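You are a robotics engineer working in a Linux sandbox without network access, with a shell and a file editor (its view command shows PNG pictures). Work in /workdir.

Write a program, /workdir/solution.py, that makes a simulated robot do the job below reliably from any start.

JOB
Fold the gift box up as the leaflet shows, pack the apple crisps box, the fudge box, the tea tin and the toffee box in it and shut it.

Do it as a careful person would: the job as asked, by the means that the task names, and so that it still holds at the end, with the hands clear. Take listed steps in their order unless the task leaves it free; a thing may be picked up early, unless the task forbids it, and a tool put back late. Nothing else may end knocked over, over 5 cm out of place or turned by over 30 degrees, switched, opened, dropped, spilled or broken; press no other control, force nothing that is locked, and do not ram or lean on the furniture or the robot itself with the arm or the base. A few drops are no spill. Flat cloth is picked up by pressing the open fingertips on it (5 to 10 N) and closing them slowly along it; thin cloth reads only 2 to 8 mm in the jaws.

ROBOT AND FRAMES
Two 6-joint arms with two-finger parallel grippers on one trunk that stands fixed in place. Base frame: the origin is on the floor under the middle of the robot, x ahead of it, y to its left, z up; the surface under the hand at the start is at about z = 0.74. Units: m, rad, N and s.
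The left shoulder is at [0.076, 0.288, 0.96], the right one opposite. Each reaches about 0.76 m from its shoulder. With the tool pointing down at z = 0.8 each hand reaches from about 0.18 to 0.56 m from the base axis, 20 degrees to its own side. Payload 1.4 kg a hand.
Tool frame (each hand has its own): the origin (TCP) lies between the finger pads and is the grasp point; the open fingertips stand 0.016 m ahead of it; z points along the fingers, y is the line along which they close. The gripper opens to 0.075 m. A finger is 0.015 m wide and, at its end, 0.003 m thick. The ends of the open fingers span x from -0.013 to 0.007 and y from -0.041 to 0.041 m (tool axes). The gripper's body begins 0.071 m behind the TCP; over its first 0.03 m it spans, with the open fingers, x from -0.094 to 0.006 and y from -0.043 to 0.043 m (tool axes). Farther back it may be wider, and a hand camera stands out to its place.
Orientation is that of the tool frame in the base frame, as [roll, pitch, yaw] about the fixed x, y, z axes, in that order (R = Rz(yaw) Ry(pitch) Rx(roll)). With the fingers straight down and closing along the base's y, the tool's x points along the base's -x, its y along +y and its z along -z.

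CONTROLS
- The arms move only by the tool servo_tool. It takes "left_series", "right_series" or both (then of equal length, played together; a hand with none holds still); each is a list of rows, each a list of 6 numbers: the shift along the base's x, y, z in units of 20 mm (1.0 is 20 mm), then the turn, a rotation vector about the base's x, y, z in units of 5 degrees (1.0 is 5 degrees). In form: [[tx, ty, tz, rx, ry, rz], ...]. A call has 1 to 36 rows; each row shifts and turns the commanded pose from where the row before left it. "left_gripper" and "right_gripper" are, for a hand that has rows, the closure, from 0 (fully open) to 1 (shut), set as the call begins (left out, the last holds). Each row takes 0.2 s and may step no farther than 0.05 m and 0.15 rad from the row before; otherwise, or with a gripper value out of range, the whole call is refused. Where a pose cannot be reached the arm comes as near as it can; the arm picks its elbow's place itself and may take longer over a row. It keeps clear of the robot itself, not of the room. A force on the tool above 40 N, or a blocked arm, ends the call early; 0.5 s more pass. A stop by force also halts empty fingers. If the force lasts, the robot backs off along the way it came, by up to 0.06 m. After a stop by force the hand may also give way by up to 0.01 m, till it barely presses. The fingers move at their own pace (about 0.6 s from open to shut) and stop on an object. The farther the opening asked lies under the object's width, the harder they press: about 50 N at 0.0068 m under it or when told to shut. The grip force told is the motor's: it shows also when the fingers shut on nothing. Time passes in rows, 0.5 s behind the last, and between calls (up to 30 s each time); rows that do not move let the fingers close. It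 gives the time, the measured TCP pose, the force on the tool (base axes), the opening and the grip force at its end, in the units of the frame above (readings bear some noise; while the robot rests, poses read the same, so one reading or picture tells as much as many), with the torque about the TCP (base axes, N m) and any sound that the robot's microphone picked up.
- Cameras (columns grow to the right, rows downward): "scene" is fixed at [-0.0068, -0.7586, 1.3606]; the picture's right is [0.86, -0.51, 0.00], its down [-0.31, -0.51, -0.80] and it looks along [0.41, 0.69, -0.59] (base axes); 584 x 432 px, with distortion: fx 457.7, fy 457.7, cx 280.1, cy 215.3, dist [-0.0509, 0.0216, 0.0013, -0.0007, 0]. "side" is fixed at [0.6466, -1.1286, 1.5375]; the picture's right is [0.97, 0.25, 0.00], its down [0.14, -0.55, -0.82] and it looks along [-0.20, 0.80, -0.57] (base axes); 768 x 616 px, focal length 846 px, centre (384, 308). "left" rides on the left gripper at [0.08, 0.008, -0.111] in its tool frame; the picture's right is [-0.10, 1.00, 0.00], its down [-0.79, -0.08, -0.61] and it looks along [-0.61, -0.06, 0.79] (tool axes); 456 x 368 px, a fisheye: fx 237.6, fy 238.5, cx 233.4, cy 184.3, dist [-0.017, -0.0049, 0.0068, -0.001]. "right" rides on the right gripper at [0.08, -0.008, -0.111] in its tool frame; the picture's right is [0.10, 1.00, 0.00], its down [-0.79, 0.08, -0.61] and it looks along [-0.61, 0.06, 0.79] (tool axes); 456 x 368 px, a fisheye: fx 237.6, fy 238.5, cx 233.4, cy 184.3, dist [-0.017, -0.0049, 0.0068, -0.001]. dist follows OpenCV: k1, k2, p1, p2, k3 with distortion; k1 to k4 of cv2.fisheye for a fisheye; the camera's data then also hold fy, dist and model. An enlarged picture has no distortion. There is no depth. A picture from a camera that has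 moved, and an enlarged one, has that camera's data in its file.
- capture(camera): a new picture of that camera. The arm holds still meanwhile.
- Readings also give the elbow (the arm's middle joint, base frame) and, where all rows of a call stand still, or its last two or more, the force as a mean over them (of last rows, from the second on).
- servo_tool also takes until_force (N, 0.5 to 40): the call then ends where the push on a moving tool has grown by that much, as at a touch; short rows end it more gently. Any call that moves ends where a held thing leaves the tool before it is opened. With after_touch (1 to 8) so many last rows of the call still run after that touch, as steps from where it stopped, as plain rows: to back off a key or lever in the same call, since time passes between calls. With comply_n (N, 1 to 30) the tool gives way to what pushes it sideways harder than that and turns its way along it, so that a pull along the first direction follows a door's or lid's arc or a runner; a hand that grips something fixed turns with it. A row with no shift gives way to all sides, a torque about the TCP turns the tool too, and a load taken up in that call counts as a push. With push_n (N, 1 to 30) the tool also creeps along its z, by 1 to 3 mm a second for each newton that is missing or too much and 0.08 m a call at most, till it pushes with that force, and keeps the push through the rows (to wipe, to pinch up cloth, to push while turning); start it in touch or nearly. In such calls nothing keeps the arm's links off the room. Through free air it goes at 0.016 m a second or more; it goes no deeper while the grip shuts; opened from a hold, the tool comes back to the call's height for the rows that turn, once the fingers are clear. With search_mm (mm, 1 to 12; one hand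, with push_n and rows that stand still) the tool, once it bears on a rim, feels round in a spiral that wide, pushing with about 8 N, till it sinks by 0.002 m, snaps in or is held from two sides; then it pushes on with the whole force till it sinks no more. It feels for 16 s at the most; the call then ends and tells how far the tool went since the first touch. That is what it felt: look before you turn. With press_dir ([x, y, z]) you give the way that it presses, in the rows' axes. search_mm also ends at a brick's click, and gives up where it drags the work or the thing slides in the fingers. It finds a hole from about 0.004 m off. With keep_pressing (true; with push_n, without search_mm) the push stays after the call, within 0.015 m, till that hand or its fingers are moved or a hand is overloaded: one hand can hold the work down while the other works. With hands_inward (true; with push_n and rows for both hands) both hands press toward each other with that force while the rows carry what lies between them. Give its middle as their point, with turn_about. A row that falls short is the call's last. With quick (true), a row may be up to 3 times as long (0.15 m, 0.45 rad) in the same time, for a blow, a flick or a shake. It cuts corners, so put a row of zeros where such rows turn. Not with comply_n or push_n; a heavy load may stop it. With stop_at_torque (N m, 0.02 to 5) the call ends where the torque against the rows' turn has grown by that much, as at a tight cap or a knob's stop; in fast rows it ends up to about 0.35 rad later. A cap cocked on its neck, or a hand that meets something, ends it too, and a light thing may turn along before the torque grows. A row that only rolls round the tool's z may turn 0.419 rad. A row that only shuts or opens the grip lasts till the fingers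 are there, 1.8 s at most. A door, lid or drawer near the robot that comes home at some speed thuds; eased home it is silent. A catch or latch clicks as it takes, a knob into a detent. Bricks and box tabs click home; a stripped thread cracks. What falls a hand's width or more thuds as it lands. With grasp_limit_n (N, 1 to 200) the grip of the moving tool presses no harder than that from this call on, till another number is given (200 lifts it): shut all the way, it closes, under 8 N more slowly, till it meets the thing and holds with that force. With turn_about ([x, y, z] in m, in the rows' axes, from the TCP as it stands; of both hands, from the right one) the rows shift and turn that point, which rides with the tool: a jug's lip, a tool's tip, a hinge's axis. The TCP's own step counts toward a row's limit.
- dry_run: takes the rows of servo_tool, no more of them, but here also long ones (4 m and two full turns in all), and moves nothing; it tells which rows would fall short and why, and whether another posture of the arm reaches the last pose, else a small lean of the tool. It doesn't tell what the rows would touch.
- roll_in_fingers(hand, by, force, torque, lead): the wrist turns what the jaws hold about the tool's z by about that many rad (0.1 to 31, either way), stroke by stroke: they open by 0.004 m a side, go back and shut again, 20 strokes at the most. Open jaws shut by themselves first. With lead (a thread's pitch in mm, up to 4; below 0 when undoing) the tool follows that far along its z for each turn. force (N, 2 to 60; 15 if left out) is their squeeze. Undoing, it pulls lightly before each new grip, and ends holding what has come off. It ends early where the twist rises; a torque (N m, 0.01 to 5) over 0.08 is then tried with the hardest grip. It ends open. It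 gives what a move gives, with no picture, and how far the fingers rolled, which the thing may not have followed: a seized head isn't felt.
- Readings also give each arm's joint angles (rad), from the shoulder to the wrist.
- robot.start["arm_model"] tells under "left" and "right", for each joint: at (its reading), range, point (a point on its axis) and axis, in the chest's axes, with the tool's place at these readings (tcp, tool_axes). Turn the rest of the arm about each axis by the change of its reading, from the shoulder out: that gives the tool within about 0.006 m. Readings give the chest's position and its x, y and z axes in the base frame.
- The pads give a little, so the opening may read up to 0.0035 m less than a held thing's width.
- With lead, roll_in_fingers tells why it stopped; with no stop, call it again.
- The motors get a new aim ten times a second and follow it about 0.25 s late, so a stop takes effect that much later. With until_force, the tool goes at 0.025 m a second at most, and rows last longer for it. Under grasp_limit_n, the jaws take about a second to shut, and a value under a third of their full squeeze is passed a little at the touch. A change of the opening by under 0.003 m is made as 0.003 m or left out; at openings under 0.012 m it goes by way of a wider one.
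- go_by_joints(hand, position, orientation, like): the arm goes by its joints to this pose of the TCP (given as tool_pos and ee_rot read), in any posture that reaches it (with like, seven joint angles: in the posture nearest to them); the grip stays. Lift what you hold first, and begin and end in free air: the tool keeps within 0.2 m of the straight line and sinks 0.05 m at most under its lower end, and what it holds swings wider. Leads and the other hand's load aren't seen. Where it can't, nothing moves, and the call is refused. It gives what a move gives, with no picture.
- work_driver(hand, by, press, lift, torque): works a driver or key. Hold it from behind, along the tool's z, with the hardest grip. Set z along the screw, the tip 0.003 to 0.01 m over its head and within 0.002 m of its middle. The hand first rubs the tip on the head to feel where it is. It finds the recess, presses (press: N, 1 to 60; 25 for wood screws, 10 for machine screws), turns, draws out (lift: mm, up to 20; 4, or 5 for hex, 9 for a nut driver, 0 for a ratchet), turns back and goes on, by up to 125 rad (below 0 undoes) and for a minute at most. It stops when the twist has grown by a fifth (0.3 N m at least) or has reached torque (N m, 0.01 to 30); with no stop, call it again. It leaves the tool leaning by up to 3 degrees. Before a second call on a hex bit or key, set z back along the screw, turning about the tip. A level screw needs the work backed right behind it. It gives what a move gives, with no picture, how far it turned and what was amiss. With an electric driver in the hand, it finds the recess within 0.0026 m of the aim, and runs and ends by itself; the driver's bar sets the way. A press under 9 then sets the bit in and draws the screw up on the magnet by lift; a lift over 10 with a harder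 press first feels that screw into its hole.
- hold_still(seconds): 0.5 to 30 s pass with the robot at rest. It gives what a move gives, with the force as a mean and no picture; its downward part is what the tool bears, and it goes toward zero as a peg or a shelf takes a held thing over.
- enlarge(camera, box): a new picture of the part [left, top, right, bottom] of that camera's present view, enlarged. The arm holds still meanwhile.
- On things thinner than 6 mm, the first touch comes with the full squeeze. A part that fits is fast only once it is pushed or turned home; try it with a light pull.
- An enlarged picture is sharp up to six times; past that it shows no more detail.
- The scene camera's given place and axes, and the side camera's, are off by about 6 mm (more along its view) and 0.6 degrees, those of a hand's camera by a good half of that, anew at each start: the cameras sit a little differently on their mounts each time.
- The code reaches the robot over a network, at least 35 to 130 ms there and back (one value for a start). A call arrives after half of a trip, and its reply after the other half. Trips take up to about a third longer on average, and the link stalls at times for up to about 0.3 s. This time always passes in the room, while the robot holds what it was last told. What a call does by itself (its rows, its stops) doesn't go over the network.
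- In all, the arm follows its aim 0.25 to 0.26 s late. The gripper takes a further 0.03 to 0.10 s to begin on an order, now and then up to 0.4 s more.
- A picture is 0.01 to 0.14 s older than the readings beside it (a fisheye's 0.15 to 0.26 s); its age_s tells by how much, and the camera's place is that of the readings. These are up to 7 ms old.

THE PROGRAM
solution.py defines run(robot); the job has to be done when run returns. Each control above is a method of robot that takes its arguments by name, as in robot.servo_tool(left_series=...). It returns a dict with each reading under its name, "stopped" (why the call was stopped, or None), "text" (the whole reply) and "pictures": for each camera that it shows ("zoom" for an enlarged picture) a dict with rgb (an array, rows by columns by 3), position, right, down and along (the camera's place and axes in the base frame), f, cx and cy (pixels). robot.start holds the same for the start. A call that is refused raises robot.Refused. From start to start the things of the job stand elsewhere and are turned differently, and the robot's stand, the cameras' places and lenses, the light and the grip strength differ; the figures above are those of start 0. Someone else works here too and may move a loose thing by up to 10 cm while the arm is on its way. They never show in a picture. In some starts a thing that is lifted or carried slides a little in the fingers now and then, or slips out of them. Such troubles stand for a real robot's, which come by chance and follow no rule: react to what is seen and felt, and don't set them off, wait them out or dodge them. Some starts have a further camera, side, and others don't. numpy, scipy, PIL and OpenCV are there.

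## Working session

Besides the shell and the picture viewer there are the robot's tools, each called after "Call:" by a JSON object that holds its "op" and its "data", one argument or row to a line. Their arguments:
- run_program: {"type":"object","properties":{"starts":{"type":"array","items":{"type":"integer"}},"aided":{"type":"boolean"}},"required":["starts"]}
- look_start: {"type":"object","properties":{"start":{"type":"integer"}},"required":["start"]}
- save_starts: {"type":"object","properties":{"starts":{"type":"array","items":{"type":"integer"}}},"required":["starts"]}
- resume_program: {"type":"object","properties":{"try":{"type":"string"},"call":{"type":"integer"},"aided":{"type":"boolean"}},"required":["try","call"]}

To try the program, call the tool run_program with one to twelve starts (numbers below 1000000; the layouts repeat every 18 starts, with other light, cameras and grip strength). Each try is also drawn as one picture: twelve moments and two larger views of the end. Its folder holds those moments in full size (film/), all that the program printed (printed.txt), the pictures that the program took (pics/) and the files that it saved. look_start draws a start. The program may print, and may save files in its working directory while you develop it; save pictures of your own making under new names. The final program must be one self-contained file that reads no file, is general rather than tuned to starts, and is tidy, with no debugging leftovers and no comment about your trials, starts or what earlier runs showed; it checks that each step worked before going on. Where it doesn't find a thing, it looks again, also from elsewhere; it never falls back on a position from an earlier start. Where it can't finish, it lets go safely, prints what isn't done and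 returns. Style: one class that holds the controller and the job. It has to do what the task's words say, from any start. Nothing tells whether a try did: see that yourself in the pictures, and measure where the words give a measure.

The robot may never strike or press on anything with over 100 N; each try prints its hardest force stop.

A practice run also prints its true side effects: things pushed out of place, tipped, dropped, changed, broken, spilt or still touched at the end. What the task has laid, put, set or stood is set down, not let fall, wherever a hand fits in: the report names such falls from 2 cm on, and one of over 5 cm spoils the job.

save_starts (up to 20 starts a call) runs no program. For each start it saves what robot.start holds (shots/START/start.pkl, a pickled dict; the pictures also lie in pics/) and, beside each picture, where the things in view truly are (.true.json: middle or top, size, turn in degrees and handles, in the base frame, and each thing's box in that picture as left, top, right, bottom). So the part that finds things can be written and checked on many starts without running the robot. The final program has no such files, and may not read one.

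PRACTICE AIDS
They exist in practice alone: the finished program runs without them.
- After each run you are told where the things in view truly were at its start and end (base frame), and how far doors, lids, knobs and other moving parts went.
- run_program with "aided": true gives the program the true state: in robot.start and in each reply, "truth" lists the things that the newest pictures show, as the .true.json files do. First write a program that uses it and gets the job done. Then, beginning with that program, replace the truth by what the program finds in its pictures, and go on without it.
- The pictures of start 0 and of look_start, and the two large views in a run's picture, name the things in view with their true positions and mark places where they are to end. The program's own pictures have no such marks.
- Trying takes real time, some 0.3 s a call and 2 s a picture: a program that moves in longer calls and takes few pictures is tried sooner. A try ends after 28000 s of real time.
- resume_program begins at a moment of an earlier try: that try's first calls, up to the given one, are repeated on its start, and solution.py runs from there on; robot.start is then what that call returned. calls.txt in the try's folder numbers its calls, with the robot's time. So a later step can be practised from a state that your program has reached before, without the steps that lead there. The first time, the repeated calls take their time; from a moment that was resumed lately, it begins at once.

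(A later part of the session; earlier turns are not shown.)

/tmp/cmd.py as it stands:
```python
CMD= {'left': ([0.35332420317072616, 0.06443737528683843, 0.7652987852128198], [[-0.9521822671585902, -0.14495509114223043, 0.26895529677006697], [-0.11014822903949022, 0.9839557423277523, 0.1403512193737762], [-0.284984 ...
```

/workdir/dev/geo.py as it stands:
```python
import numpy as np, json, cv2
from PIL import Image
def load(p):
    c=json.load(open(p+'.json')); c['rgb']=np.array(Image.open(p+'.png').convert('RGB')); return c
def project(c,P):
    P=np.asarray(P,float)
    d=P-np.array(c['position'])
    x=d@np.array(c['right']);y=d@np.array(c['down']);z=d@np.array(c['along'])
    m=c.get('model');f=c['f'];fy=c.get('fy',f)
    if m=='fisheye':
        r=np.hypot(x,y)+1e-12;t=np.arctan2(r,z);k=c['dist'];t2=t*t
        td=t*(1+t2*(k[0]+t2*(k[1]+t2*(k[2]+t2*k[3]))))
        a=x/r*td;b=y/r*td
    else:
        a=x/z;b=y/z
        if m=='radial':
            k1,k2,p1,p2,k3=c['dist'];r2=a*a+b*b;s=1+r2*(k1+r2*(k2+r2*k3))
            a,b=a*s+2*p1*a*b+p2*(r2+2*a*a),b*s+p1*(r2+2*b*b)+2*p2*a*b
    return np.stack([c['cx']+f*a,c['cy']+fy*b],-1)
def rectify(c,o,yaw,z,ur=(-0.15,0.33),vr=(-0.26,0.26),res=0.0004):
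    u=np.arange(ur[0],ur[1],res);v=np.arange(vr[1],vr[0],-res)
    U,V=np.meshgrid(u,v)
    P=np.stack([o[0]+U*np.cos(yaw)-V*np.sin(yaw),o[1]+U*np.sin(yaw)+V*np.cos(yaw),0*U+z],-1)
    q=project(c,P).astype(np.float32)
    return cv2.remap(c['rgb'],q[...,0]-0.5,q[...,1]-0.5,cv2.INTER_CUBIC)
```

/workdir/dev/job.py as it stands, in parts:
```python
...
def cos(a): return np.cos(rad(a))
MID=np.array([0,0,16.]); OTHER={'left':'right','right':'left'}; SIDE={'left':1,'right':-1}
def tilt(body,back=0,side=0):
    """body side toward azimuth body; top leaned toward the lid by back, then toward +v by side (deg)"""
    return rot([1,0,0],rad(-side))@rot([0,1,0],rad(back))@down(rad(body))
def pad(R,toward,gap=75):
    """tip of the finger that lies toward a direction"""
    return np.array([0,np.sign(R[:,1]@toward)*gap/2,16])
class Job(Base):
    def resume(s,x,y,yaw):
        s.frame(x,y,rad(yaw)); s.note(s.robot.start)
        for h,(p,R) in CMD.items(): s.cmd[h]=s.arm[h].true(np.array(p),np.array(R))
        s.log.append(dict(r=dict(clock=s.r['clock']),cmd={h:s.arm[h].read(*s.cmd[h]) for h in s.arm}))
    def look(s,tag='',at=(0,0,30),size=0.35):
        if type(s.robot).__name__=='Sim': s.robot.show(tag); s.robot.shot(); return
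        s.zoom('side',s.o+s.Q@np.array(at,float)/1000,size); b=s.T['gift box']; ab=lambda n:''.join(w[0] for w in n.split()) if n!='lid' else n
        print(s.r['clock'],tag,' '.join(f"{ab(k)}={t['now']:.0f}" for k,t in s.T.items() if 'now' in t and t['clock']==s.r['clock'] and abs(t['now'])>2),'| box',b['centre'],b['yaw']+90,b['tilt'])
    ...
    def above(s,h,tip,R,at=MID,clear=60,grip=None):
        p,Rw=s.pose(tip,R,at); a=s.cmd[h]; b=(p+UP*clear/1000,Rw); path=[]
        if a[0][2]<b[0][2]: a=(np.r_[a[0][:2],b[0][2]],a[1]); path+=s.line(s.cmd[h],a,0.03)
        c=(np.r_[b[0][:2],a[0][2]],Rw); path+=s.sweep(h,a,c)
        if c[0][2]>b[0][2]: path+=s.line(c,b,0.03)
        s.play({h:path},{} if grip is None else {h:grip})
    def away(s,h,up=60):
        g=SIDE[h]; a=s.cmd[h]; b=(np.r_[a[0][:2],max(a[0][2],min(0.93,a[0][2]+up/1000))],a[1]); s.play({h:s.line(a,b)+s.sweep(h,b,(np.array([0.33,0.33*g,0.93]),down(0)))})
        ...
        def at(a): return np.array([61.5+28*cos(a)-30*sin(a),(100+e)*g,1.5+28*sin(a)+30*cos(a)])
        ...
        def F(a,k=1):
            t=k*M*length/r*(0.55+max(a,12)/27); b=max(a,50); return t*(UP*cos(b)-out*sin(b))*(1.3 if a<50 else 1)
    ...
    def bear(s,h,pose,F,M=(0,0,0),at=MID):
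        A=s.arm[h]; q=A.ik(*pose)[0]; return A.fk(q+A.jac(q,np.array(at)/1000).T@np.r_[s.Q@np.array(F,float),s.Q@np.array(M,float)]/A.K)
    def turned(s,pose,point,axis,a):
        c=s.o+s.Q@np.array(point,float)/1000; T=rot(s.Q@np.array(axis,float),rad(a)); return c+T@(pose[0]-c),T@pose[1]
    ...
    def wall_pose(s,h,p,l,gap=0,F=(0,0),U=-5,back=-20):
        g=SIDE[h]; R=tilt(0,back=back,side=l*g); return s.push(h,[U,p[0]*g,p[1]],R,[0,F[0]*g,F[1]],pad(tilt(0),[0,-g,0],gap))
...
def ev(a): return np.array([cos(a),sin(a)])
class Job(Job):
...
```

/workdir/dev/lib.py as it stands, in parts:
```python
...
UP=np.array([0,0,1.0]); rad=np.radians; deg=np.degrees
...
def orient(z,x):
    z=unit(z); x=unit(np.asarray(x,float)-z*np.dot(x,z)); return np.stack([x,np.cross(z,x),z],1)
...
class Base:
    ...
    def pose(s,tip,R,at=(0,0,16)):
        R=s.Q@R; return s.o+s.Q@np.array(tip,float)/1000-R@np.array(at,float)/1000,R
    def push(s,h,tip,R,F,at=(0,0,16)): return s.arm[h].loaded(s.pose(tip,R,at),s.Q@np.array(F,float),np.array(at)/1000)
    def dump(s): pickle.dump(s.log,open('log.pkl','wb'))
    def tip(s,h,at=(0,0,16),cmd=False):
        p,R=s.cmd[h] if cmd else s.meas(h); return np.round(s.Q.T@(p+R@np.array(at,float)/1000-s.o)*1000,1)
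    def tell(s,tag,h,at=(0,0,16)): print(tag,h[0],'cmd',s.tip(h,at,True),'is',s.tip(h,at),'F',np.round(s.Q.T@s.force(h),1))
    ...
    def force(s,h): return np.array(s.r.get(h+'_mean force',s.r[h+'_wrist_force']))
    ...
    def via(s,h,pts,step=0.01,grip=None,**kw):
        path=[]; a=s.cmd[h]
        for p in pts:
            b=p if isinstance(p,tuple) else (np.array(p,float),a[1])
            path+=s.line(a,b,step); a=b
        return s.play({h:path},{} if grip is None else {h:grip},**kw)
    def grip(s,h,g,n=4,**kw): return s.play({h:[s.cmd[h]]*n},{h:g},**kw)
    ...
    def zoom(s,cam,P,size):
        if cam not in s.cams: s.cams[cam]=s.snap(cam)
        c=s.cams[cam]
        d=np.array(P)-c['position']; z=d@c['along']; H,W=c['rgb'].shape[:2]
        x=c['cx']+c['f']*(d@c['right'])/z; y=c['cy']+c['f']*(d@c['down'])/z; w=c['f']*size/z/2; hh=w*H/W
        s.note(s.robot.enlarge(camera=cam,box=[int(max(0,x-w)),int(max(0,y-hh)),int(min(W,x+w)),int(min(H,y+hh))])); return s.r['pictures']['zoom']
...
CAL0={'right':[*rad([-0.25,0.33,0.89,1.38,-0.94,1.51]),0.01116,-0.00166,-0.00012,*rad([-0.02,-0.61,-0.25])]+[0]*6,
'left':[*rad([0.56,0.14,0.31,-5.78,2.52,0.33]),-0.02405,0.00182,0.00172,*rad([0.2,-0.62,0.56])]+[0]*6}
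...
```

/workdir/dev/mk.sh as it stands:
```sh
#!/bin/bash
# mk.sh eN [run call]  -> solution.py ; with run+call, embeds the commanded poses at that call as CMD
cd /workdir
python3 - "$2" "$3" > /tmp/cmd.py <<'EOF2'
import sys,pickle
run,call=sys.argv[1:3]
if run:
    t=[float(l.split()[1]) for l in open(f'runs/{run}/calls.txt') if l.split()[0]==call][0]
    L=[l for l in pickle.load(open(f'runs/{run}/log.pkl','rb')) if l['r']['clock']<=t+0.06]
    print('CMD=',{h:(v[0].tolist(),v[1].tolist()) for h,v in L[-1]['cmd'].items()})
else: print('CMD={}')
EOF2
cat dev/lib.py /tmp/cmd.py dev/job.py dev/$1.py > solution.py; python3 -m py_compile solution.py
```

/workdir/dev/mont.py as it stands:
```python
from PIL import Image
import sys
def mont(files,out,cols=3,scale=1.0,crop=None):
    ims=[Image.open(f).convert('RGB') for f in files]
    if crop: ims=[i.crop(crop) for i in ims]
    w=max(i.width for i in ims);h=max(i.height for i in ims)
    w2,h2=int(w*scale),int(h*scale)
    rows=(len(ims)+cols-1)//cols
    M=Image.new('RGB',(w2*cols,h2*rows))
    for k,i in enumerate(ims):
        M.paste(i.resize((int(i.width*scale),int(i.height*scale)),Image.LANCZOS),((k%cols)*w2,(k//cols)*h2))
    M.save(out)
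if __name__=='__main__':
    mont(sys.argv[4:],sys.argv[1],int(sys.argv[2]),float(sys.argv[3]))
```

```bash
cd /workdir
cat > dev/e39.py <<'E'
def run(robot,cal=CAL0):
    s=Job(robot,cal); s.resume(.380,-.045,9); h='left'; g=1; M=0.14
    W=lambda *a:s.wall_pose(h,*a); L=lambda t:s.look(t,(0,90*g,40),0.25); at=lambda gap:pad(tilt(0),[0,-g,0],gap)
    S=lambda f,r:np.array([103,64.8])+r*ev(90+f)+2.5*ev(f)
    s.via(h,[W(S(0,35),35,52,1.5*ev(180)),W(S(0,23),35,52,2*ev(190))],step=0.012); s.tell('f0',h,at(52)); L('f0')
    for F in((10,20,30),(45,60),(75,90),(100,105)):
        s.via(h,[W(S(f,23),35,52,M*1000/23*ev(180+f)) for f in F+F[-1:]],step=0.012); s.tell('f%d'%F[-1],h,at(52)); print('      want',S(F[-1],23)); L('f')
    B=lambda f,r:np.array([96.2,64.8])+r*ev(90+f)+2.5*ev(f)
    for f,r,l,F in((115,25,30,(-1.5,-5)),(130,35,22,(-0.5,-3.5)),(150,43,10,(0,-3)),(165,46,4,(0,-3)),(178,46,0,(0,-3))):
        p=B(f,r); gap=(104.5-p[0])/cos(l)
        s.via(h,[W(p,l,gap,F)]*2,grip=1-gap/75,step=0.015,grasp_limit_n=200) or s.via(h,[W(p,l,gap,F)]*2); L('f%d'%f); print('    ',s.r[h+'_opening'],round(gap),s.tip(h),np.round(s.Q.T@s.force(h),1))
    s.grip(h,1); L('shut'); print(s.r[h+'_opening'])
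    s.via(h,[s.pose(s.tip(h),tilt(0,-20))]*2); s.grip(h,0.6); L('open'); s.dump()
E
bash dev/mk.sh e39 047_start0 262
```

```text
(no output)
```

Call:
{"op": "resume_program", "data": {
  "try": "047_start0",
  "call": 262,
  "aided": true
}}

```text
start 0: the program ran to its end; ended at 438 s after 26 calls; force stops 0; side effects: gift box right front ear is still touched; gift box right back ear is still touched; gift box left inner is still touched; picture: runs/051_start0/film.png
truly, at the start (base frame, m): gift box middle [0.342, -0.112, 0.741], turned -74.0 degrees; apple crisps box middle [0.467, 0.264, 0.755], turned 56.0 degrees; gift box inside top [0.346, -0.111, 0.743], turned -74.0 degrees; fudge box middle [0.469, 0.147, 0.753], turned 85.0 degrees; tea tin middle [0.338, -0.477, 0.756], turned -158.0 degrees; toffee box middle [0.572, -0.274, 0.752], turned 176.0 degrees; gift box left wall top middle [0.296, 0.052, 0.741], turned to 0.0 degrees (shut 90.0, open 0.0); gift box left inner wall middle [0.287, 0.085, 0.741], turned to 0.0 degrees (shut 90.0, open 0.0); gift box left outer wall middle [0.306, 0.018, 0.741], turned to 0.0 degrees (shut 90.0, open 0.0); gift box left back ear middle [0.396, 0.036, 0.741], turned to 0.0 degrees (shut 90.0, open 0.0); gift box left front ear middle [0.219, -0.014, 0.741], turned to -0.0 degrees (shut 90.0, open 0.0); gift box right front ear middle [0.287, -0.259, 0.741], turned to -0.0 degrees (shut 90.0, open 0.0); gift box right outer wall middle [0.378, -0.242, 0.741], turned to 0.0 degrees (shut 90.0, open 0.0); gift box left lid wing middle [0.489, 0.049, 0.741], turned to 0.0 degrees (shut 90.0, open 0.0); gift box right wall top middle [0.387, -0.275, 0.741], turned to 0.0 degrees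 (shut 90.0, open 0.0); gift box back wall middle [0.431, -0.087, 0.741], turned to -0.0 degrees (shut 90.0, open 0.0)
truly, at the end (base frame, m): gift box middle [0.381, -0.045, 0.742], turned -81.0 degrees; apple crisps box middle [0.467, 0.264, 0.755], turned 56.0 degrees; gift box inside top [0.384, -0.044, 0.743], turned -81.0 degrees; fudge box middle [0.469, 0.147, 0.753], turned 85.0 degrees; tea tin middle [0.338, -0.477, 0.756], turned -158.0 degrees; toffee box middle [0.572, -0.274, 0.752], turned 176.0 degrees; gift box left outer wall middle [0.365, 0.057, 0.773], turned to 90.2 degrees (shut 90.0, open 0.0); gift box left inner wall middle [0.367, 0.044, 0.779], turned to 117.2 degrees (shut 90.0, open 0.0); gift box left front ear middle [0.33, 0.049, 0.773], turned to 89.8 degrees (shut 90.0, open 0.0); gift box right front ear middle [0.36, -0.149, 0.773], turned to 89.4 degrees (shut 90.0, open 0.0); gift box left wall top middle [0.365, 0.054, 0.807], turned to 47.3 degrees (shut 90.0, open 0.0); gift box right back ear middle [0.429, -0.139, 0.771], turned to 89.1 degrees (shut 90.0, open 0.0); gift box right outer wall middle [0.401, -0.178, 0.742], turned to 0.8 degrees (shut 90.0, open 0.0); gift box left back ear middle [0.398, 0.059, 0.771], turned to 89.8 degrees (shut 90.0, open 0.0); gift box right wall top middle [0.406, -0.213, 0.742], turned to 0.9 degrees (shut 90.0, open 0.0); gift box right inner wall middle [0.411, -0.247, 0.743], turned to 0.0 degrees (shut 90.0, open 0.0)
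truly, parts that move: gift box left wall top turns from 90 (shut) to 0 (open) degrees: 0 at the start, 0 to 56.9 on the way, 47.3 at the end; gift box left inner wall turns from 90 (shut) to 0 (open) degrees: 0 at the start, 0 to 132.5 on the way, 117.2 at the end; gift box left outer wall turns from 90 (shut) to 0 (open) degrees: 0 at the start, 0 to 90.5 on the way, 90.2 at the end; gift box left back ear turns from 90 (shut) to 0 (open) degrees: 0 at the start, 0 to 90.4 on the way, 89.8 at the end; gift box left front ear turns from 90 (shut) to 0 (open) degrees: -0 at the start, -0 to 90.1 on the way, 89.8 at the end; gift box right front ear turns from 90 (shut) to 0 (open) degrees: -0 at the start, -0 to 89.4 on the way, 89.4 at the end; gift box right outer wall turns from 90 (shut) to 0 (open) degrees: 0 at the start, 0 to 0.9 on the way, 0.8 at the end; gift box left lid wing turns from 90 (shut) to 0 (open) degrees: 0 at the start, -6.7 to 0 on the way, -3 at the end
f0 l cmd [-5.1 99.2 92.9] is [ -3.5 104.4  92.5] F [0.7 2.3 1.1]
418.9 f0 rfe=89 liw=7 rbe=89 lwt=14 llw=-5 low=86 lfe=89 lbe=90 | box [0.38, -0.044, 0.742] 9.0 0
f30 l cmd [-11.3  83.8  89. ] is [-4.1 92.6 90.3] F [-3.1  5.8  3.5]
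      want [93.6651 85.9686]
420.7 f rfe=89 liw=14 rbe=89 lwt=20 llw=-7 low=90 lfe=90 lbe=90 | box [0.38, -0.045, 0.742] 9.0 0
f60 l cmd [-18.9  91.8  62.2] is [-3.3 86.7 84. ] F [-1.1  4.1  5.9]
      want [84.3314 78.4651]
422.4 f rfe=89 liw=30 rbe=89 lwt=24 llw=-6 low=90 lfe=90 lbe=90 | box [0.38, -0.045, 0.741] 9.0 0
f90 l cmd [-24.4 104.3  36.9] is [-2.2 83.6 73.5] F [-0.2  1.9  9.1]
      want [80.  67.3]
424.0 f rfe=89 liw=58 rbe=89 lwt=25 llw=-5 low=90 lfe=90 lbe=90 | box [0.38, -0.045, 0.741] 9.0 0
f105 l cmd [-25.3 110.7  26.8] is [-2.  84.  67.3] F [-2.8  1.9  8.9]
      want [80.1367 61.262 ]
425.3 f rfe=89 liw=73 rbe=89 lwt=26 llw=-3 low=90 lfe=90 lbe=90 | box [0.38, -0.045, 0.741] 9.0 0
427.3 f115 rfe=89 liw=88 rbe=89 lwt=28 llw=-3 low=90 lfe=90 lbe=90 | box [0.38, -0.045, 0.741] 9.0 0
     0.0372 37 [-2.9 91.  49.6] [-0.6  3.   5.8]
429.1 f130 rfe=89 liw=101 rbe=89 lwt=27 llw=-3 low=90 lfe=90 lbe=90 | box [0.38, -0.045, 0.741] 9.0 0
     0.0396 40 [-2.8 88.6 40.3] [-0.7  1.8  3.8]
430.4 f150 rfe=89 liw=121 rbe=89 lwt=27 low=90 lfe=90 lbe=90 fw=86 | box [0.38, -0.045, 0.741] 9.0 0
     0.0328 32 [-3.6 90.1 27.5] [-0.9  0.2  2.7]
431.4 f165 rfe=89 liw=132 rbe=89 lwt=28 low=90 lfe=90 lbe=90 | box [0.38, -0.045, 0.741] 9.0 0
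     0.0232 23 [-4.2 94.3 21.9] [-0.2  0.6  3.8]
433.1 f178 rfe=89 liw=127 rbe=89 lwt=45 low=90 lfe=90 lbe=90 | box [0.38, -0.045, 0.741] 9.0 0
     0.014 12 [-4.2 98.4 21.2] [-0.9  1.5  3.3]
434.7 shut rfe=89 liw=123 rbe=89 lwt=56 low=90 lfe=90 lbe=90 | box [0.38, -0.045, 0.741] 9.0 0
0.008
437.6 open rfe=89 liw=117 rbe=89 lwt=47 low=90 lfe=90 lbe=90 | box [0.381, -0.045, 0.742] 9.0 0
```

```bash
cd /workdir && cat > dev/e40.py <<'E'
class Job(Job):
    def roll(s,h,M=0.14,r0=23):
        g=SIDE[h]; W=lambda *a:s.wall_pose(h,*a); L=lambda t:s.look(t,(0,90*g,40),0.25); at=lambda gap:pad(tilt(0),[0,-g,0],gap)
        A=lambda a,r=110:np.array([103,1.5])+r*ev(a)+3*ev(a-90)
        s.above(h,[-5,255*g,22],tilt(0,-20,50*g),grip=1,clear=90)
        s.via(h,[W([255,22],50),W(A(13),50)]+[W(A(a),np.interp(a,[48,74],[50,35]),0,1.3*ev(a+90)*min(1,(a-13)/20)) for a in range(19,75,5)],step=0.015)
        S=lambda f,r:np.array([103,64.8])+r*ev(90+f)+2.5*ev(f)
        s.via(h,[W(A(74),35,52,1.3*ev(164))]*2+[W(A(82,100),35,52,1.5*ev(172)),W(S(0,r0),35,52,2*ev(190))],grip=1-52/75,step=0.012); L('f0')
        for F in((10,20,30),(45,60),(75,90,105)):
            s.via(h,[W(S(f,r0),35,52,M*1000/r0*ev(180+f)) for f in F+F[-1:]],step=0.012); s.tell('f%d'%F[-1],h,at(52)); L('f')
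        B=lambda f,r:np.array([96.2,64.8])+r*ev(90+f)+2.5*ev(f)
        for f,r,l,F in((115,25,30,(-1.5,-5)),(130,35,22,(-0.5,-3.5)),(150,43,10,(0,-3)),(165,46,4,(0,-3)),(178,46,0,(0,-3))):
            p=B(f,r); gap=(104.5-p[0])/cos(l)
            s.via(h,[W(p,l,gap,F)]*2,grip=1-gap/75,step=0.015,grasp_limit_n=200) or s.via(h,[W(p,l,gap,F)]*2); L('f%d'%f)
        s.grip(h,1); L('shut'); print(s.r[h+'_opening'])
        s.via(h,[s.pose(s.tip(h),tilt(0,-20))]*2); s.grip(h,0.6); L('open')
def run(robot,cal=CAL0):
    s=Job(robot,cal); s.resume(.379,-.044,9); h='left'; R=tilt(0,back=-25)
    s.above(h,[-28,105,32],R,grip=0.6,clear=60); s.via(h,[s.pose([-28,104,32],R)]*2+[s.pose([-28,101,32],R)]); s.grip(h,1,n=4,grasp_limit_n=200); H=s.pose([-28,100,32],R)
    for a,f,M in((5,4,0.3),(9,6,0.6),(10,8,0.9)):
        s.via(h,[s.bear(h,s.turned(H,[-61.5,0,1.5],[0,1,0],a),[0,0,-f],[0,M,0])]*3); s.tell('turn',h); s.look(a); print(s.T['right front ear']['centre'],s.T['right back ear']['centre'])
        if s.T['right front ear']['centre'][2]<0.7715: break
    T=s.turned(H,[-61.5,0,1.5],[0,1,0],8); s.via(h,[T]*2); s.grip(h,0.6); s.via(h,[(T[0]+0.07*UP,T[1])],step=0.02); s.look('free'); print(s.T['right front ear']['centre'],s.T['right back ear']['centre'])
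    s.roll(h); s.dump()
E
bash dev/mk.sh e40 046_start0 249
```

```text
(no output)
```

Call:
{"op": "resume_program", "data": {
  "try": "046_start0",
  "call": 249,
  "aided": true
}}

```text
start 0: the program ran to its end; ended at 442 s after 39 calls; force stops 0; side effects: gift box right front ear is still touched; gift box right back ear is still touched; gift box left inner is still touched; picture: runs/052_start0/film.png
truly, at the start (base frame, m): gift box middle [0.342, -0.112, 0.741], turned -74.0 degrees; apple crisps box middle [0.467, 0.264, 0.755], turned 56.0 degrees; gift box inside top [0.346, -0.111, 0.743], turned -74.0 degrees; fudge box middle [0.469, 0.147, 0.753], turned 85.0 degrees; tea tin middle [0.338, -0.477, 0.756], turned -158.0 degrees; toffee box middle [0.572, -0.274, 0.752], turned 176.0 degrees; gift box left wall top middle [0.296, 0.052, 0.741], turned to 0.0 degrees (shut 90.0, open 0.0); gift box left inner wall middle [0.287, 0.085, 0.741], turned to 0.0 degrees (shut 90.0, open 0.0); gift box left outer wall middle [0.306, 0.018, 0.741], turned to 0.0 degrees (shut 90.0, open 0.0); gift box left back ear middle [0.396, 0.036, 0.741], turned to 0.0 degrees (shut 90.0, open 0.0); gift box left front ear middle [0.219, -0.014, 0.741], turned to -0.0 degrees (shut 90.0, open 0.0); gift box right front ear middle [0.287, -0.259, 0.741], turned to -0.0 degrees (shut 90.0, open 0.0); gift box right outer wall middle [0.378, -0.242, 0.741], turned to 0.0 degrees (shut 90.0, open 0.0); gift box left lid wing middle [0.489, 0.049, 0.741], turned to 0.0 degrees (shut 90.0, open 0.0); gift box right wall top middle [0.387, -0.275, 0.741], turned to 0.0 degrees (shut 90.0, open 0.0); gift box back wall middle [0.431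, -0.087, 0.741], turned to -0.0 degrees (shut 90.0, open 0.0)
truly, at the end (base frame, m): gift box middle [0.38, -0.044, 0.741], turned -81.0 degrees; apple crisps box middle [0.467, 0.264, 0.755], turned 56.0 degrees; gift box inside top [0.384, -0.044, 0.743], turned -81.0 degrees; fudge box middle [0.469, 0.147, 0.753], turned 85.0 degrees; tea tin middle [0.338, -0.477, 0.756], turned -158.0 degrees; toffee box middle [0.572, -0.274, 0.752], turned 176.0 degrees; gift box left outer wall middle [0.365, 0.058, 0.773], turned to 90.2 degrees (shut 90.0, open 0.0); gift box left inner wall middle [0.367, 0.045, 0.779], turned to 117.2 degrees (shut 90.0, open 0.0); gift box left front ear middle [0.328, 0.049, 0.775], turned to 89.8 degrees (shut 90.0, open 0.0); gift box right front ear middle [0.358, -0.149, 0.775], turned to 89.1 degrees (shut 90.0, open 0.0); gift box left wall top middle [0.365, 0.055, 0.807], turned to 48.8 degrees (shut 90.0, open 0.0); gift box right back ear middle [0.428, -0.139, 0.771], turned to 88.8 degrees (shut 90.0, open 0.0); gift box right outer wall middle [0.401, -0.178, 0.742], turned to 0.4 degrees (shut 90.0, open 0.0); gift box left back ear middle [0.398, 0.06, 0.771], turned to 89.8 degrees (shut 90.0, open 0.0); gift box right wall top middle [0.406, -0.212, 0.742], turned to 0.9 degrees (shut 90.0, open 0.0); gift box right inner wall middle [0.411, -0.246, 0.743], turned to 0.0 degrees (shut 90.0, open 0.0)
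truly, parts that move: gift box left wall top turns from 90 (shut) to 0 (open) degrees: 0 at the start, 0 to 56.7 on the way, 48.8 at the end; gift box left inner wall turns from 90 (shut) to 0 (open) degrees: 0 at the start, 0 to 126.1 on the way, 117.2 at the end; gift box left outer wall turns from 90 (shut) to 0 (open) degrees: 0 at the start, 0 to 90.5 on the way, 90.2 at the end; gift box left back ear turns from 90 (shut) to 0 (open) degrees: 0 at the start, 0 to 93.8 on the way, 89.8 at the end; gift box left front ear turns from 90 (shut) to 0 (open) degrees: -0 at the start, -0 to 91.2 on the way, 89.8 at the end; gift box right front ear turns from 90 (shut) to 0 (open) degrees: -0 at the start, -0 to 89.2 on the way, 89.1 at the end; gift box right outer wall turns from 90 (shut) to 0 (open) degrees: 0 at the start, 0 to 0.4 on the way, 0.4 at the end; gift box left lid wing turns from 90 (shut) to 0 (open) degrees: 0 at the start, -7 to 0 on the way, -3.1 at the end
turn l cmd [-40.1 110.4  18.3] is [-25.8 101.6  32. ] F [-1.7  1.1  6.1]
408.2 5 rfe=88 rbe=88 lfe=91 fw=84 lbe=89 low=30 | box [0.38, -0.044, 0.741] 9.0 0
[0.358, -0.149, 0.775] [0.428, -0.138, 0.771]
turn l cmd [-48.  115.9  11.3] is [-27.1 102.4  32. ] F [-1.6  1.   9.8]
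409.8 9 rfe=88 rbe=88 lfe=91 fw=84 lbe=89 low=30 | box [0.38, -0.044, 0.741] 9.0 0
[0.358, -0.149, 0.774] [0.428, -0.138, 0.771]
turn l cmd [-57.8 121.7   6.5] is [-28.  102.8  32.1] F [-0.5  0.9 11.7]
411.3 10 rfe=88 rbe=88 lfe=91 fw=84 lbe=89 low=30 | box [0.38, -0.044, 0.741] 9.0 0
[0.358, -0.149, 0.774] [0.428, -0.138, 0.771]
416.1 free rfe=89 rbe=88 lfe=74 lbe=89 low=30 | box [0.38, -0.044, 0.742] 9.0 0
[0.358, -0.149, 0.774] [0.428, -0.138, 0.771]
tamed left 418.6 10
425.8 f0 rfe=89 rbe=88 llw=-6 lfe=89 lbe=90 low=88 lwt=8 liw=7 | box [0.38, -0.044, 0.742] 9.0 0
f30 l cmd [-11.2  83.9  89. ] is [-5.2 95.7 87.6] F [-0.2  6.1  4.2]
427.5 f rfe=89 rbe=88 llw=-7 lfe=90 lbe=90 low=90 lwt=15 liw=14 | box [0.38, -0.044, 0.742] 9.0 0
f60 l cmd [-18.9  91.8  62.2] is [-4.8 88.9 81.3] F [-1.8  6.9  7.2]
429.1 f rfe=89 rbe=88 llw=-6 lfe=90 lbe=90 low=90 lwt=29 liw=26 | box [0.38, -0.044, 0.741] 9.0 0
f105 l cmd [-25.3 110.6  26.9] is [-3.6 85.5 66.9] F [-2.1  4.3 11. ]
431.0 f rfe=89 rbe=89 llw=-3 lfe=90 lbe=91 low=90 lwt=37 liw=63 | box [0.38, -0.044, 0.741] 9.0 0
432.5 f115 rfe=89 rbe=89 llw=-3 lfe=91 lbe=92 low=90 lwt=38 liw=70 | box [0.38, -0.044, 0.741] 9.0 0
433.8 f130 rfe=89 rbe=89 llw=-3 lfe=91 lbe=94 low=90 lwt=38 liw=91 | box [0.38, -0.044, 0.741] 9.0 0
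435.7 f150 rfe=89 rbe=89 lfe=90 fw=84 lbe=90 low=90 lwt=37 liw=116 | box [0.38, -0.044, 0.741] 9.0 0
436.7 f165 rfe=89 rbe=89 lfe=90 lbe=90 low=90 lwt=37 liw=126 | box [0.38, -0.044, 0.741] 9.0 0
437.8 f178 rfe=89 rbe=89 lfe=90 lbe=90 low=90 lwt=46 liw=126 | box [0.38, -0.044, 0.741] 9.0 0
439.3 shut rfe=89 rbe=89 lfe=90 lbe=90 low=90 lwt=56 liw=123 | box [0.38, -0.044, 0.742] 9.0 0
0.008
442.0 open rfe=89 rbe=89 lfe=90 lbe=90 low=90 lwt=49 liw=117 | box [0.38, -0.044, 0.741] 9.0 0
```

```bash
cd /workdir && ls runs/052_start0/pics/*.png | tr '\n' ' '; F=$(ls runs/052_start0/pics/*zoom.png | tail -9 | head -4); python3 dev/mont.py /tmp/m.png 2 0.8 $F
```

```text
runs/052_start0/pics/302_zoom.png runs/052_start0/pics/307_side.png runs/052_start0/pics/308_zoom.png runs/052_start0/pics/310_zoom.png runs/052_start0/pics/312_zoom.png runs/052_start0/pics/316_zoom.png runs/052_start0/pics/321_zoom.png runs/052_start0/pics/323_zoom.png runs/052_start0/pics/325_zoom.png runs/052_start0/pics/327_zoom.png runs/052_start0/pics/329_zoom.png runs/052_start0/pics/331_zoom.png runs/052_start0/pics/333_zoom.png runs/052_start0/pics/335_zoom.png runs/052_start0/pics/337_zoom.png runs/052_start0/pics/339_zoom.png runs/052_start0/pics/342_zoom.png 
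```

View /tmp/m.png

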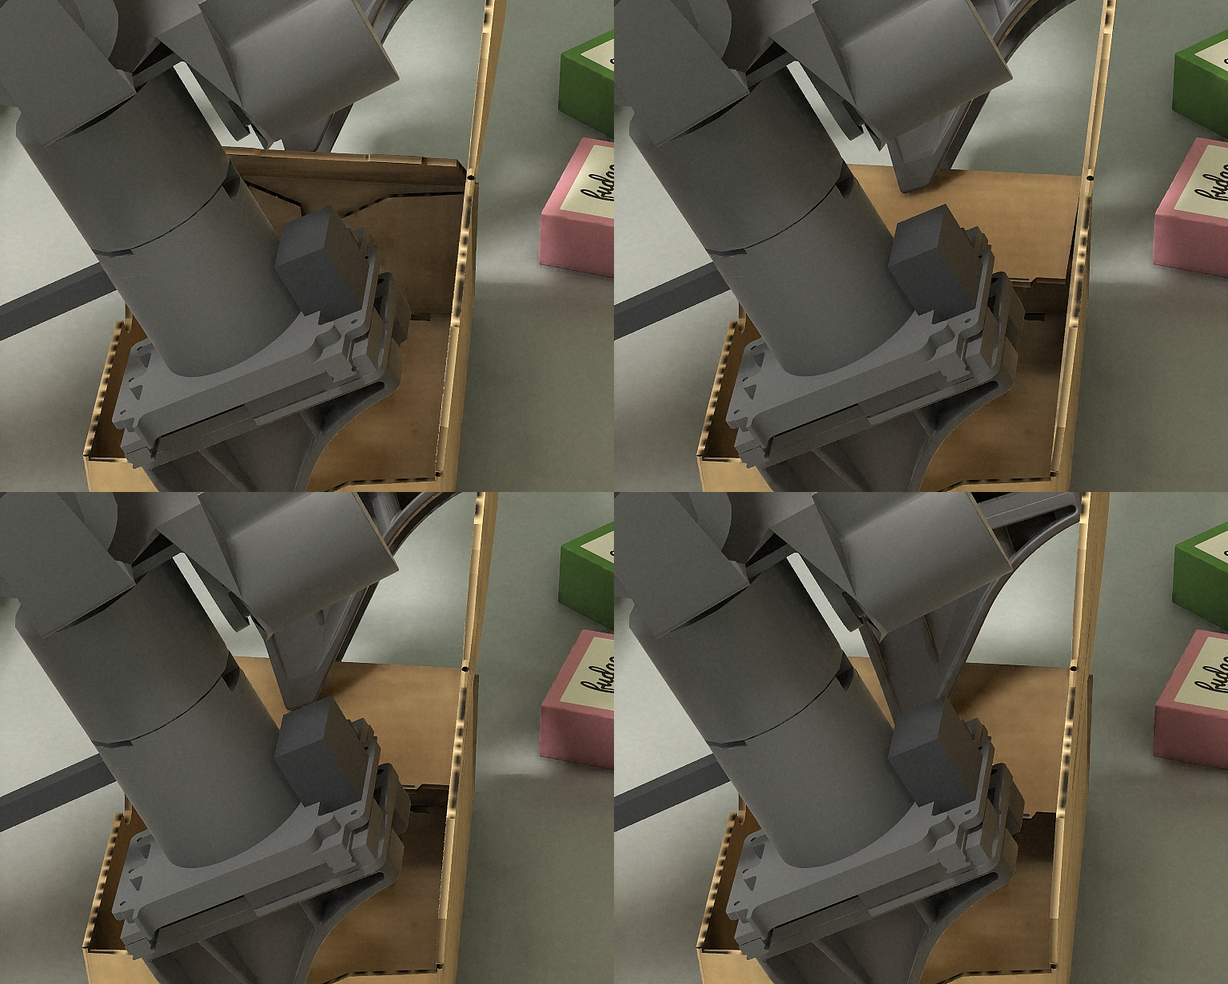

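```bash
cd /workdir && tail -4 runs/052_start0/calls.txt; cat > dev/e41.py <<'E'
def run(robot,cal=CAL0):
    s=Job(robot,cal); s.resume(.380,-.044,9); h='left'
    s.via(h,[s.pose([-15,100,110],tilt(0,-20))],step=0.02); s.away(h)
    s.zoom('side',s.o+s.Q@np.array([58,100,62])/1000,0.06); s.zoom('side',s.o+s.Q@np.array([-58,100,62])/1000,0.06); s.zoom('side',s.o+s.Q@np.array([58,-168,3])/1000,0.06); s.zoom('side',s.o+s.Q@np.array([60,-98,62])/1000,0.06)
    s.zoom('scene',s.o+s.Q@np.array([58,100,62])/1000,0.08)
    R=orient(s.Q@np.array([0.55,0.5,-0.67]),[-0.0,0,1]); s.dump()
E
bash dev/mk.sh e41 052_start0 $(tail -1 runs/052_start0/calls.txt | cut -d' ' -f1); grep -n "OUT" dev/cal0.py | head -5
```

```text
285 439.4 s enlarge
286 440.4 s servo_tool
287 442.0 s servo_tool
288 442.0 s enlarge
8:OUT=np.array(half+[(u,-v) for u,v in half[::-1][1:]])/1000
16:SP,SD=samples(OUT)
```

Call:
{"op": "resume_program", "data": {
  "try": "052_start0",
  "call": 288,
  "aided": true
}}

```text
start 0: the program ran to its end; ended at 447 s after 9 calls; force stops 0; side effects: gift box right front ear is still touched; gift box right back ear is still touched; picture: runs/053_start0/film.png
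truly, at the start (base frame, m): gift box middle [0.342, -0.112, 0.741], turned -74.0 degrees; apple crisps box middle [0.467, 0.264, 0.755], turned 56.0 degrees; gift box inside top [0.346, -0.111, 0.743], turned -74.0 degrees; fudge box middle [0.469, 0.147, 0.753], turned 85.0 degrees; tea tin middle [0.338, -0.477, 0.756], turned -158.0 degrees; toffee box middle [0.572, -0.274, 0.752], turned 176.0 degrees; gift box left wall top middle [0.296, 0.052, 0.741], turned to 0.0 degrees (shut 90.0, open 0.0); gift box left inner wall middle [0.287, 0.085, 0.741], turned to 0.0 degrees (shut 90.0, open 0.0); gift box left outer wall middle [0.306, 0.018, 0.741], turned to 0.0 degrees (shut 90.0, open 0.0); gift box left back ear middle [0.396, 0.036, 0.741], turned to 0.0 degrees (shut 90.0, open 0.0); gift box left front ear middle [0.219, -0.014, 0.741], turned to -0.0 degrees (shut 90.0, open 0.0); gift box right front ear middle [0.287, -0.259, 0.741], turned to -0.0 degrees (shut 90.0, open 0.0); gift box right outer wall middle [0.378, -0.242, 0.741], turned to 0.0 degrees (shut 90.0, open 0.0); gift box left lid wing middle [0.489, 0.049, 0.741], turned to 0.0 degrees (shut 90.0, open 0.0); gift box right wall top middle [0.387, -0.275, 0.741], turned to 0.0 degrees (shut 90.0, open 0.0); gift box back wall middle [0.431, -0.087, 0.741], turned to -0.0 degrees (shut 90.0, open 0.0)
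truly, at the end (base frame, m): gift box middle [0.38, -0.044, 0.742], turned -81.0 degrees; apple crisps box middle [0.467, 0.264, 0.755], turned 56.0 degrees; gift box inside top [0.384, -0.044, 0.743], turned -81.0 degrees; fudge box middle [0.469, 0.147, 0.753], turned 85.0 degrees; tea tin middle [0.338, -0.477, 0.756], turned -158.0 degrees; toffee box middle [0.572, -0.274, 0.752], turned 176.0 degrees; gift box right front ear middle [0.358, -0.149, 0.775], turned to 89.0 degrees (shut 90.0, open 0.0); gift box right back ear middle [0.428, -0.139, 0.771], turned to 88.6 degrees (shut 90.0, open 0.0); gift box right outer wall middle [0.401, -0.178, 0.742], turned to 0.5 degrees (shut 90.0, open 0.0); gift box right wall top middle [0.406, -0.212, 0.742], turned to 0.9 degrees (shut 90.0, open 0.0); gift box right inner wall middle [0.411, -0.246, 0.743], turned to 0.0 degrees (shut 90.0, open 0.0); gift box front wall middle [0.316, -0.054, 0.773], turned to 83.6 degrees (shut 90.0, open 0.0); gift box right lid wing middle [0.457, -0.15, 0.865], turned to 0.0 degrees (shut 90.0, open 0.0); gift box back wall middle [0.44, -0.035, 0.773], turned to 91.5 degrees (shut 90.0, open 0.0); gift box lid middle [0.44, -0.035, 0.865], turned to -1.5 degrees (shut 90.0, open 0.0); gift box left back ear middle [0.398, 0.06, 0.771], turned to 88.1 degrees (shut 90.0, open 0.0)
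truly, parts that move: gift box left wall top turns from 90 (shut) to 0 (open) degrees: 0 at the start, 0 to 56.7 on the way, 27.8 at the end; gift box left inner wall turns from 90 (shut) to 0 (open) degrees: 0 at the start, 0 to 126.1 on the way, 70.4 at the end; gift box left outer wall turns from 90 (shut) to 0 (open) degrees: 0 at the start, 0 to 90.5 on the way, 51 at the end; gift box left back ear turns from 90 (shut) to 0 (open) degrees: 0 at the start, 0 to 93.8 on the way, 88.1 at the end; gift box left front ear turns from 90 (shut) to 0 (open) degrees: -0 at the start, -0 to 91.2 on the way, 81.8 at the end; gift box right front ear turns from 90 (shut) to 0 (open) degrees: -0 at the start, -0 to 89.2 on the way, 89 at the end; gift box right outer wall turns from 90 (shut) to 0 (open) degrees: 0 at the start, 0 to 0.5 on the way, 0.5 at the end; gift box left lid wing turns from 90 (shut) to 0 (open) degrees: 0 at the start, -7 to 0 on the way, -1.5 at the end
```

```bash
cd /workdir && sed -n 1,16p dev/cal0.py; python3 dev/mont.py /tmp/m.png 2 0.8 $(ls runs/053_start0/pics/*zoom.png | head -4)
```

```text
import sys,pickle; sys.path.insert(0,'/workdir/dev')
from lib import *
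from geo import project
from scipy.optimize import least_squares
from scipy.ndimage import map_coordinates
from PIL import Image
half=[(-123.5,10),(-123.5,100),(-121.5,100.5),(-120,133),(-105.5,156.5),(-68,156.5),(-65,153),(-62.5,156),(-62.5,166.3),(-58,166.5),(-55.7,233.5),(-44,233.5),(-42,237),(-22,237),(-20,233.5),(20,233.5),(22,237),(42,237),(44,233.5),(55.7,233.5),(58,166.5),(62.5,166.3),(62.5,156),(65,153),(68,156.5),(105.5,156.5),(120,133),(121.5,100.5),(124.7,100),(125,92.5),(127,92.5),(130,104),(138,118),(155,133),(178,146),(218,146),(235.5,92.5),(243,92.5),(244,87),(280,87),(294,81),(300,67),(300,0)]
OUT=np.array(half+[(u,-v) for u,v in half[::-1][1:]])/1000
def samples(poly,step=0.004):
    P=[];D=[]
    for a,b in zip(poly[:-1],poly[1:]):
        L=np.linalg.norm(b-a)
        if L<0.012: continue
        for t in np.arange(0.003,L-0.002,step): P.append(a+(b-a)*t/L);D.append((b-a)/L)
    return np.array(P),np.array(D)
SP,SD=samples(OUT)
```

View /tmp/m.png

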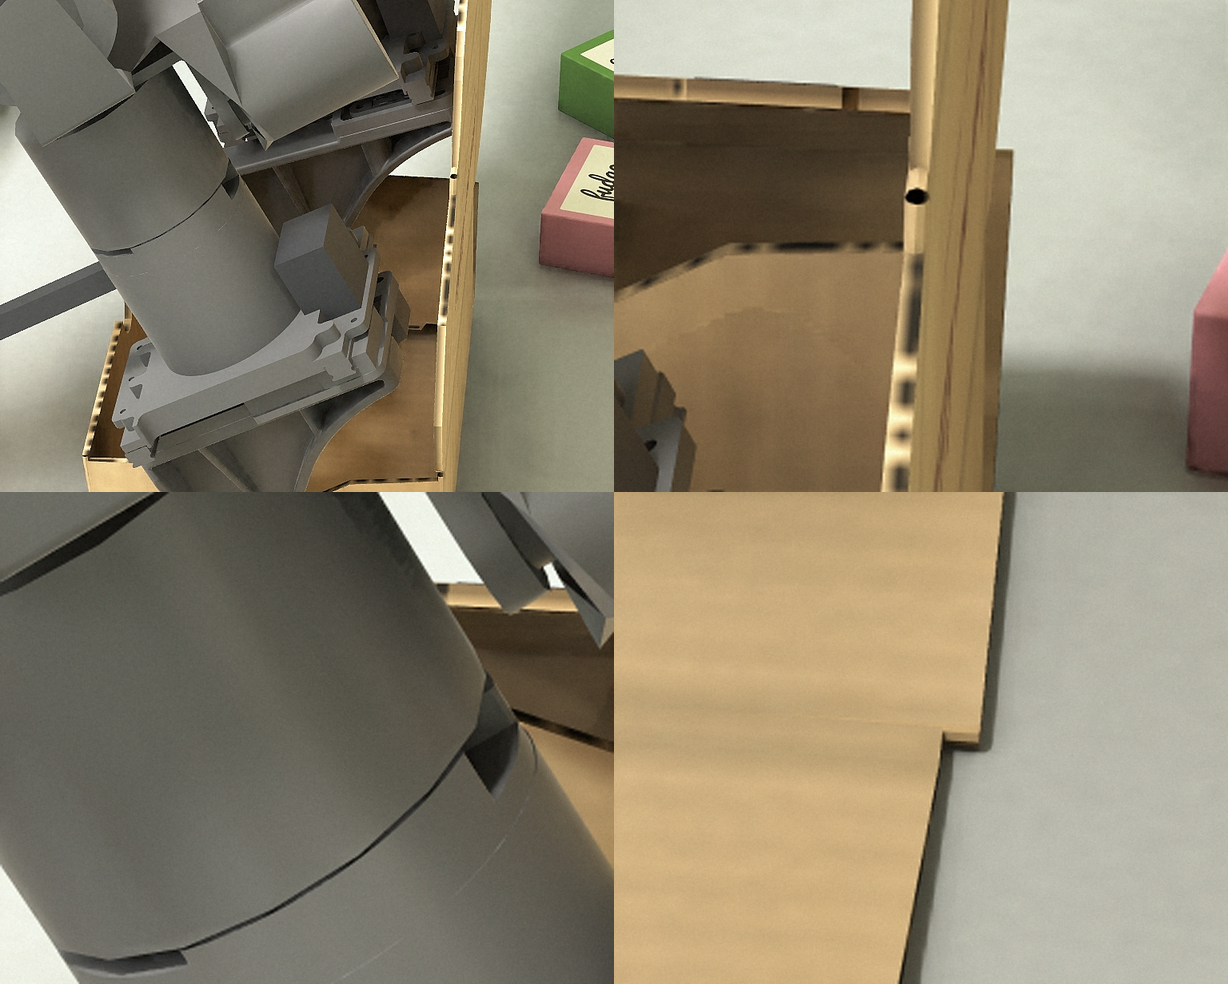

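```bash
cd /workdir
tail -2 runs/051_start0/calls.txt; cat > dev/e42.py <<'E'
def run(robot,cal=CAL0):
    s=Job(robot,cal); s.resume(.381,-.045,9); h='left'; g=1; L=lambda t:s.look(t,(0,90*g,40),0.25); palm=np.array([6,0,-71.])
    R=tilt(0,back=-40); P=np.array([22,99.5*g,18.])
    s.via(h,[s.pose(P,R)]*2); s.tell('lean',h); s.grip(h,1,n=5,grasp_limit_n=6); L('light'); print(s.r['left_opening'],s.r['left_grip_force'])
    Q=P+R@(palm-MID); print(Q)
    for f,z in((5,69),(11,68),(17,67),(22,66)):
        s.via(h,[s.push(h,[Q[0],Q[1],z],R,[1,0,-f],palm)]*3); s.tell('press',h); s.tell('palm',h,palm); L(f); print(s.r['left_opening'],s.r['left_grip_force'])
    s.via(h,[s.pose(P,R)]*3); s.grip(h,0.6); L('open'); s.dump()
E
bash dev/mk.sh e42 051_start0 $(tail -1 runs/051_start0/calls.txt | cut -d' ' -f1)
```

```text
287 437.6 s servo_tool
288 437.7 s enlarge
```

Call:
{"op": "resume_program", "data": {
  "try": "051_start0",
  "call": 288,
  "aided": true
}}

```text
start 0: the program ran to its end; ended at 454 s after 15 calls; force stops 0; side effects: gift box right front ear is still touched; gift box right back ear is still touched; gift box left inner is still touched; picture: runs/054_start0/film.png
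truly, at the start (base frame, m): gift box middle [0.342, -0.112, 0.741], turned -74.0 degrees; apple crisps box middle [0.467, 0.264, 0.755], turned 56.0 degrees; gift box inside top [0.346, -0.111, 0.743], turned -74.0 degrees; fudge box middle [0.469, 0.147, 0.753], turned 85.0 degrees; tea tin middle [0.338, -0.477, 0.756], turned -158.0 degrees; toffee box middle [0.572, -0.274, 0.752], turned 176.0 degrees; gift box left wall top middle [0.296, 0.052, 0.741], turned to 0.0 degrees (shut 90.0, open 0.0); gift box left inner wall middle [0.287, 0.085, 0.741], turned to 0.0 degrees (shut 90.0, open 0.0); gift box left outer wall middle [0.306, 0.018, 0.741], turned to 0.0 degrees (shut 90.0, open 0.0); gift box left back ear middle [0.396, 0.036, 0.741], turned to 0.0 degrees (shut 90.0, open 0.0); gift box left front ear middle [0.219, -0.014, 0.741], turned to -0.0 degrees (shut 90.0, open 0.0); gift box right front ear middle [0.287, -0.259, 0.741], turned to -0.0 degrees (shut 90.0, open 0.0); gift box right outer wall middle [0.378, -0.242, 0.741], turned to 0.0 degrees (shut 90.0, open 0.0); gift box left lid wing middle [0.489, 0.049, 0.741], turned to 0.0 degrees (shut 90.0, open 0.0); gift box right wall top middle [0.387, -0.275, 0.741], turned to 0.0 degrees (shut 90.0, open 0.0); gift box back wall middle [0.431, -0.087, 0.741], turned to -0.0 degrees (shut 90.0, open 0.0)
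truly, at the end (base frame, m): gift box middle [0.381, -0.045, 0.742], turned -81.0 degrees; apple crisps box middle [0.467, 0.264, 0.755], turned 56.0 degrees; gift box inside top [0.385, -0.044, 0.743], turned -81.0 degrees; fudge box middle [0.469, 0.147, 0.753], turned 85.0 degrees; tea tin middle [0.338, -0.477, 0.756], turned -158.0 degrees; toffee box middle [0.572, -0.274, 0.752], turned 176.0 degrees; gift box left outer wall middle [0.365, 0.057, 0.773], turned to 89.7 degrees (shut 90.0, open 0.0); gift box left inner wall middle [0.367, 0.046, 0.778], turned to 114.7 degrees (shut 90.0, open 0.0); gift box right front ear middle [0.36, -0.149, 0.773], turned to 89.5 degrees (shut 90.0, open 0.0); gift box right back ear middle [0.428, -0.139, 0.771], turned to 89.3 degrees (shut 90.0, open 0.0); gift box left wall top middle [0.366, 0.055, 0.807], turned to 54.4 degrees (shut 90.0, open 0.0); gift box right outer wall middle [0.401, -0.178, 0.742], turned to 0.8 degrees (shut 90.0, open 0.0); gift box left front ear middle [0.33, 0.049, 0.774], turned to 89.5 degrees (shut 90.0, open 0.0); gift box right wall top middle [0.406, -0.213, 0.742], turned to 0.9 degrees (shut 90.0, open 0.0); gift box right inner wall middle [0.411, -0.247, 0.743], turned to 0.0 degrees (shut 90.0, open 0.0); gift box back wall middle [0.441, -0.036, 0.773], turned to 91.4 degrees (shut 90.0, open 0.0)
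truly, parts that move: gift box left wall top turns from 90 (shut) to 0 (open) degrees: 0 at the start, 0 to 60.5 on the way, 54.4 at the end; gift box left inner wall turns from 90 (shut) to 0 (open) degrees: 0 at the start, 0 to 132.5 on the way, 114.7 at the end; gift box left outer wall turns from 90 (shut) to 0 (open) degrees: 0 at the start, 0 to 90.5 on the way, 89.7 at the end; gift box left back ear turns from 90 (shut) to 0 (open) degrees: 0 at the start, 0 to 90.4 on the way, 89.6 at the end; gift box left front ear turns from 90 (shut) to 0 (open) degrees: -0 at the start, -0 to 90.1 on the way, 89.5 at the end; gift box right front ear turns from 90 (shut) to 0 (open) degrees: -0 at the start, -0 to 89.6 on the way, 89.5 at the end; gift box right outer wall turns from 90 (shut) to 0 (open) degrees: 0 at the start, 0 to 0.8 on the way, 0.8 at the end; gift box left lid wing turns from 90 (shut) to 0 (open) degrees: 0 at the start, -6.7 to 0 on the way, -3 at the end
lean l cmd [22.  99.5 18. ] is [21.5 93.7 17.8] F [ 0.8 -1.2 -0.6]
441.5 light low=90 liw=125 lfe=90 rfe=89 lwt=48 rbe=89 lbe=90 | box [0.381, -0.045, 0.742] 8.0 0
0.0144 4.7
[-38.5188  99.5     80.7891]
press l cmd [ 16.2 110.2  -4.8] is [ 24.1 100.3  12.5] F [-3.1  1.7  8.2]
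palm l cmd [-42.7 107.7  59.5] is [-37.1 100.2  74.7] F [-3.1  1.7  8.2]
444.2 5 low=90 liw=122 lfe=90 rfe=89 lwt=53 rbe=89 lbe=90 | box [0.381, -0.045, 0.741] 8.0 0
0.0128 3.1
press l cmd [  3.9 124.7 -20.5] is [ 23.9 101.6  12.3] F [-1.7 -0.4 13.7]
palm l cmd [-52.  119.2  46.2] is [-37.2 101.2  74.4] F [-1.7 -0.4 13.7]
446.4 11 low=90 liw=122 lfe=90 rfe=89 lwt=55 rbe=89 lbe=90 | box [0.381, -0.045, 0.741] 8.0 0
0.012 2.7
press l cmd [ -8.8 139.9 -34.9] is [ 20.  103.7   7.5] F [-2.8  0.7 16.9]
palm l cmd [-56.5 130.3  37.5] is [-36.3 102.5  74.1] F [-2.8  0.7 16.9]
448.2 17 low=90 liw=120 lfe=90 rfe=90 lwt=59 rbe=89 lbe=90 | box [0.381, -0.045, 0.741] 8.0 0
0.01 2.5
tamed left 448.2 9
press l cmd [-19.6 152.9 -45.9] is [ 18.5 104.9   5.1] F [-5.1  0.5 22.1]
palm l cmd [-58.3 139.5  31.1] is [-32.4 102.5  75.9] F [-5.1  0.5 22.1]
449.9 22 low=90 liw=119 lfe=90 rfe=90 lwt=60 rbe=89 lbe=90 | box [0.381, -0.045, 0.741] 8.0 0
0.01 4.4
454.3 open low=90 liw=115 lfe=90 rfe=90 lwt=54 rbe=89 lbe=90 | box [0.381, -0.045, 0.742] 9.0 0
```

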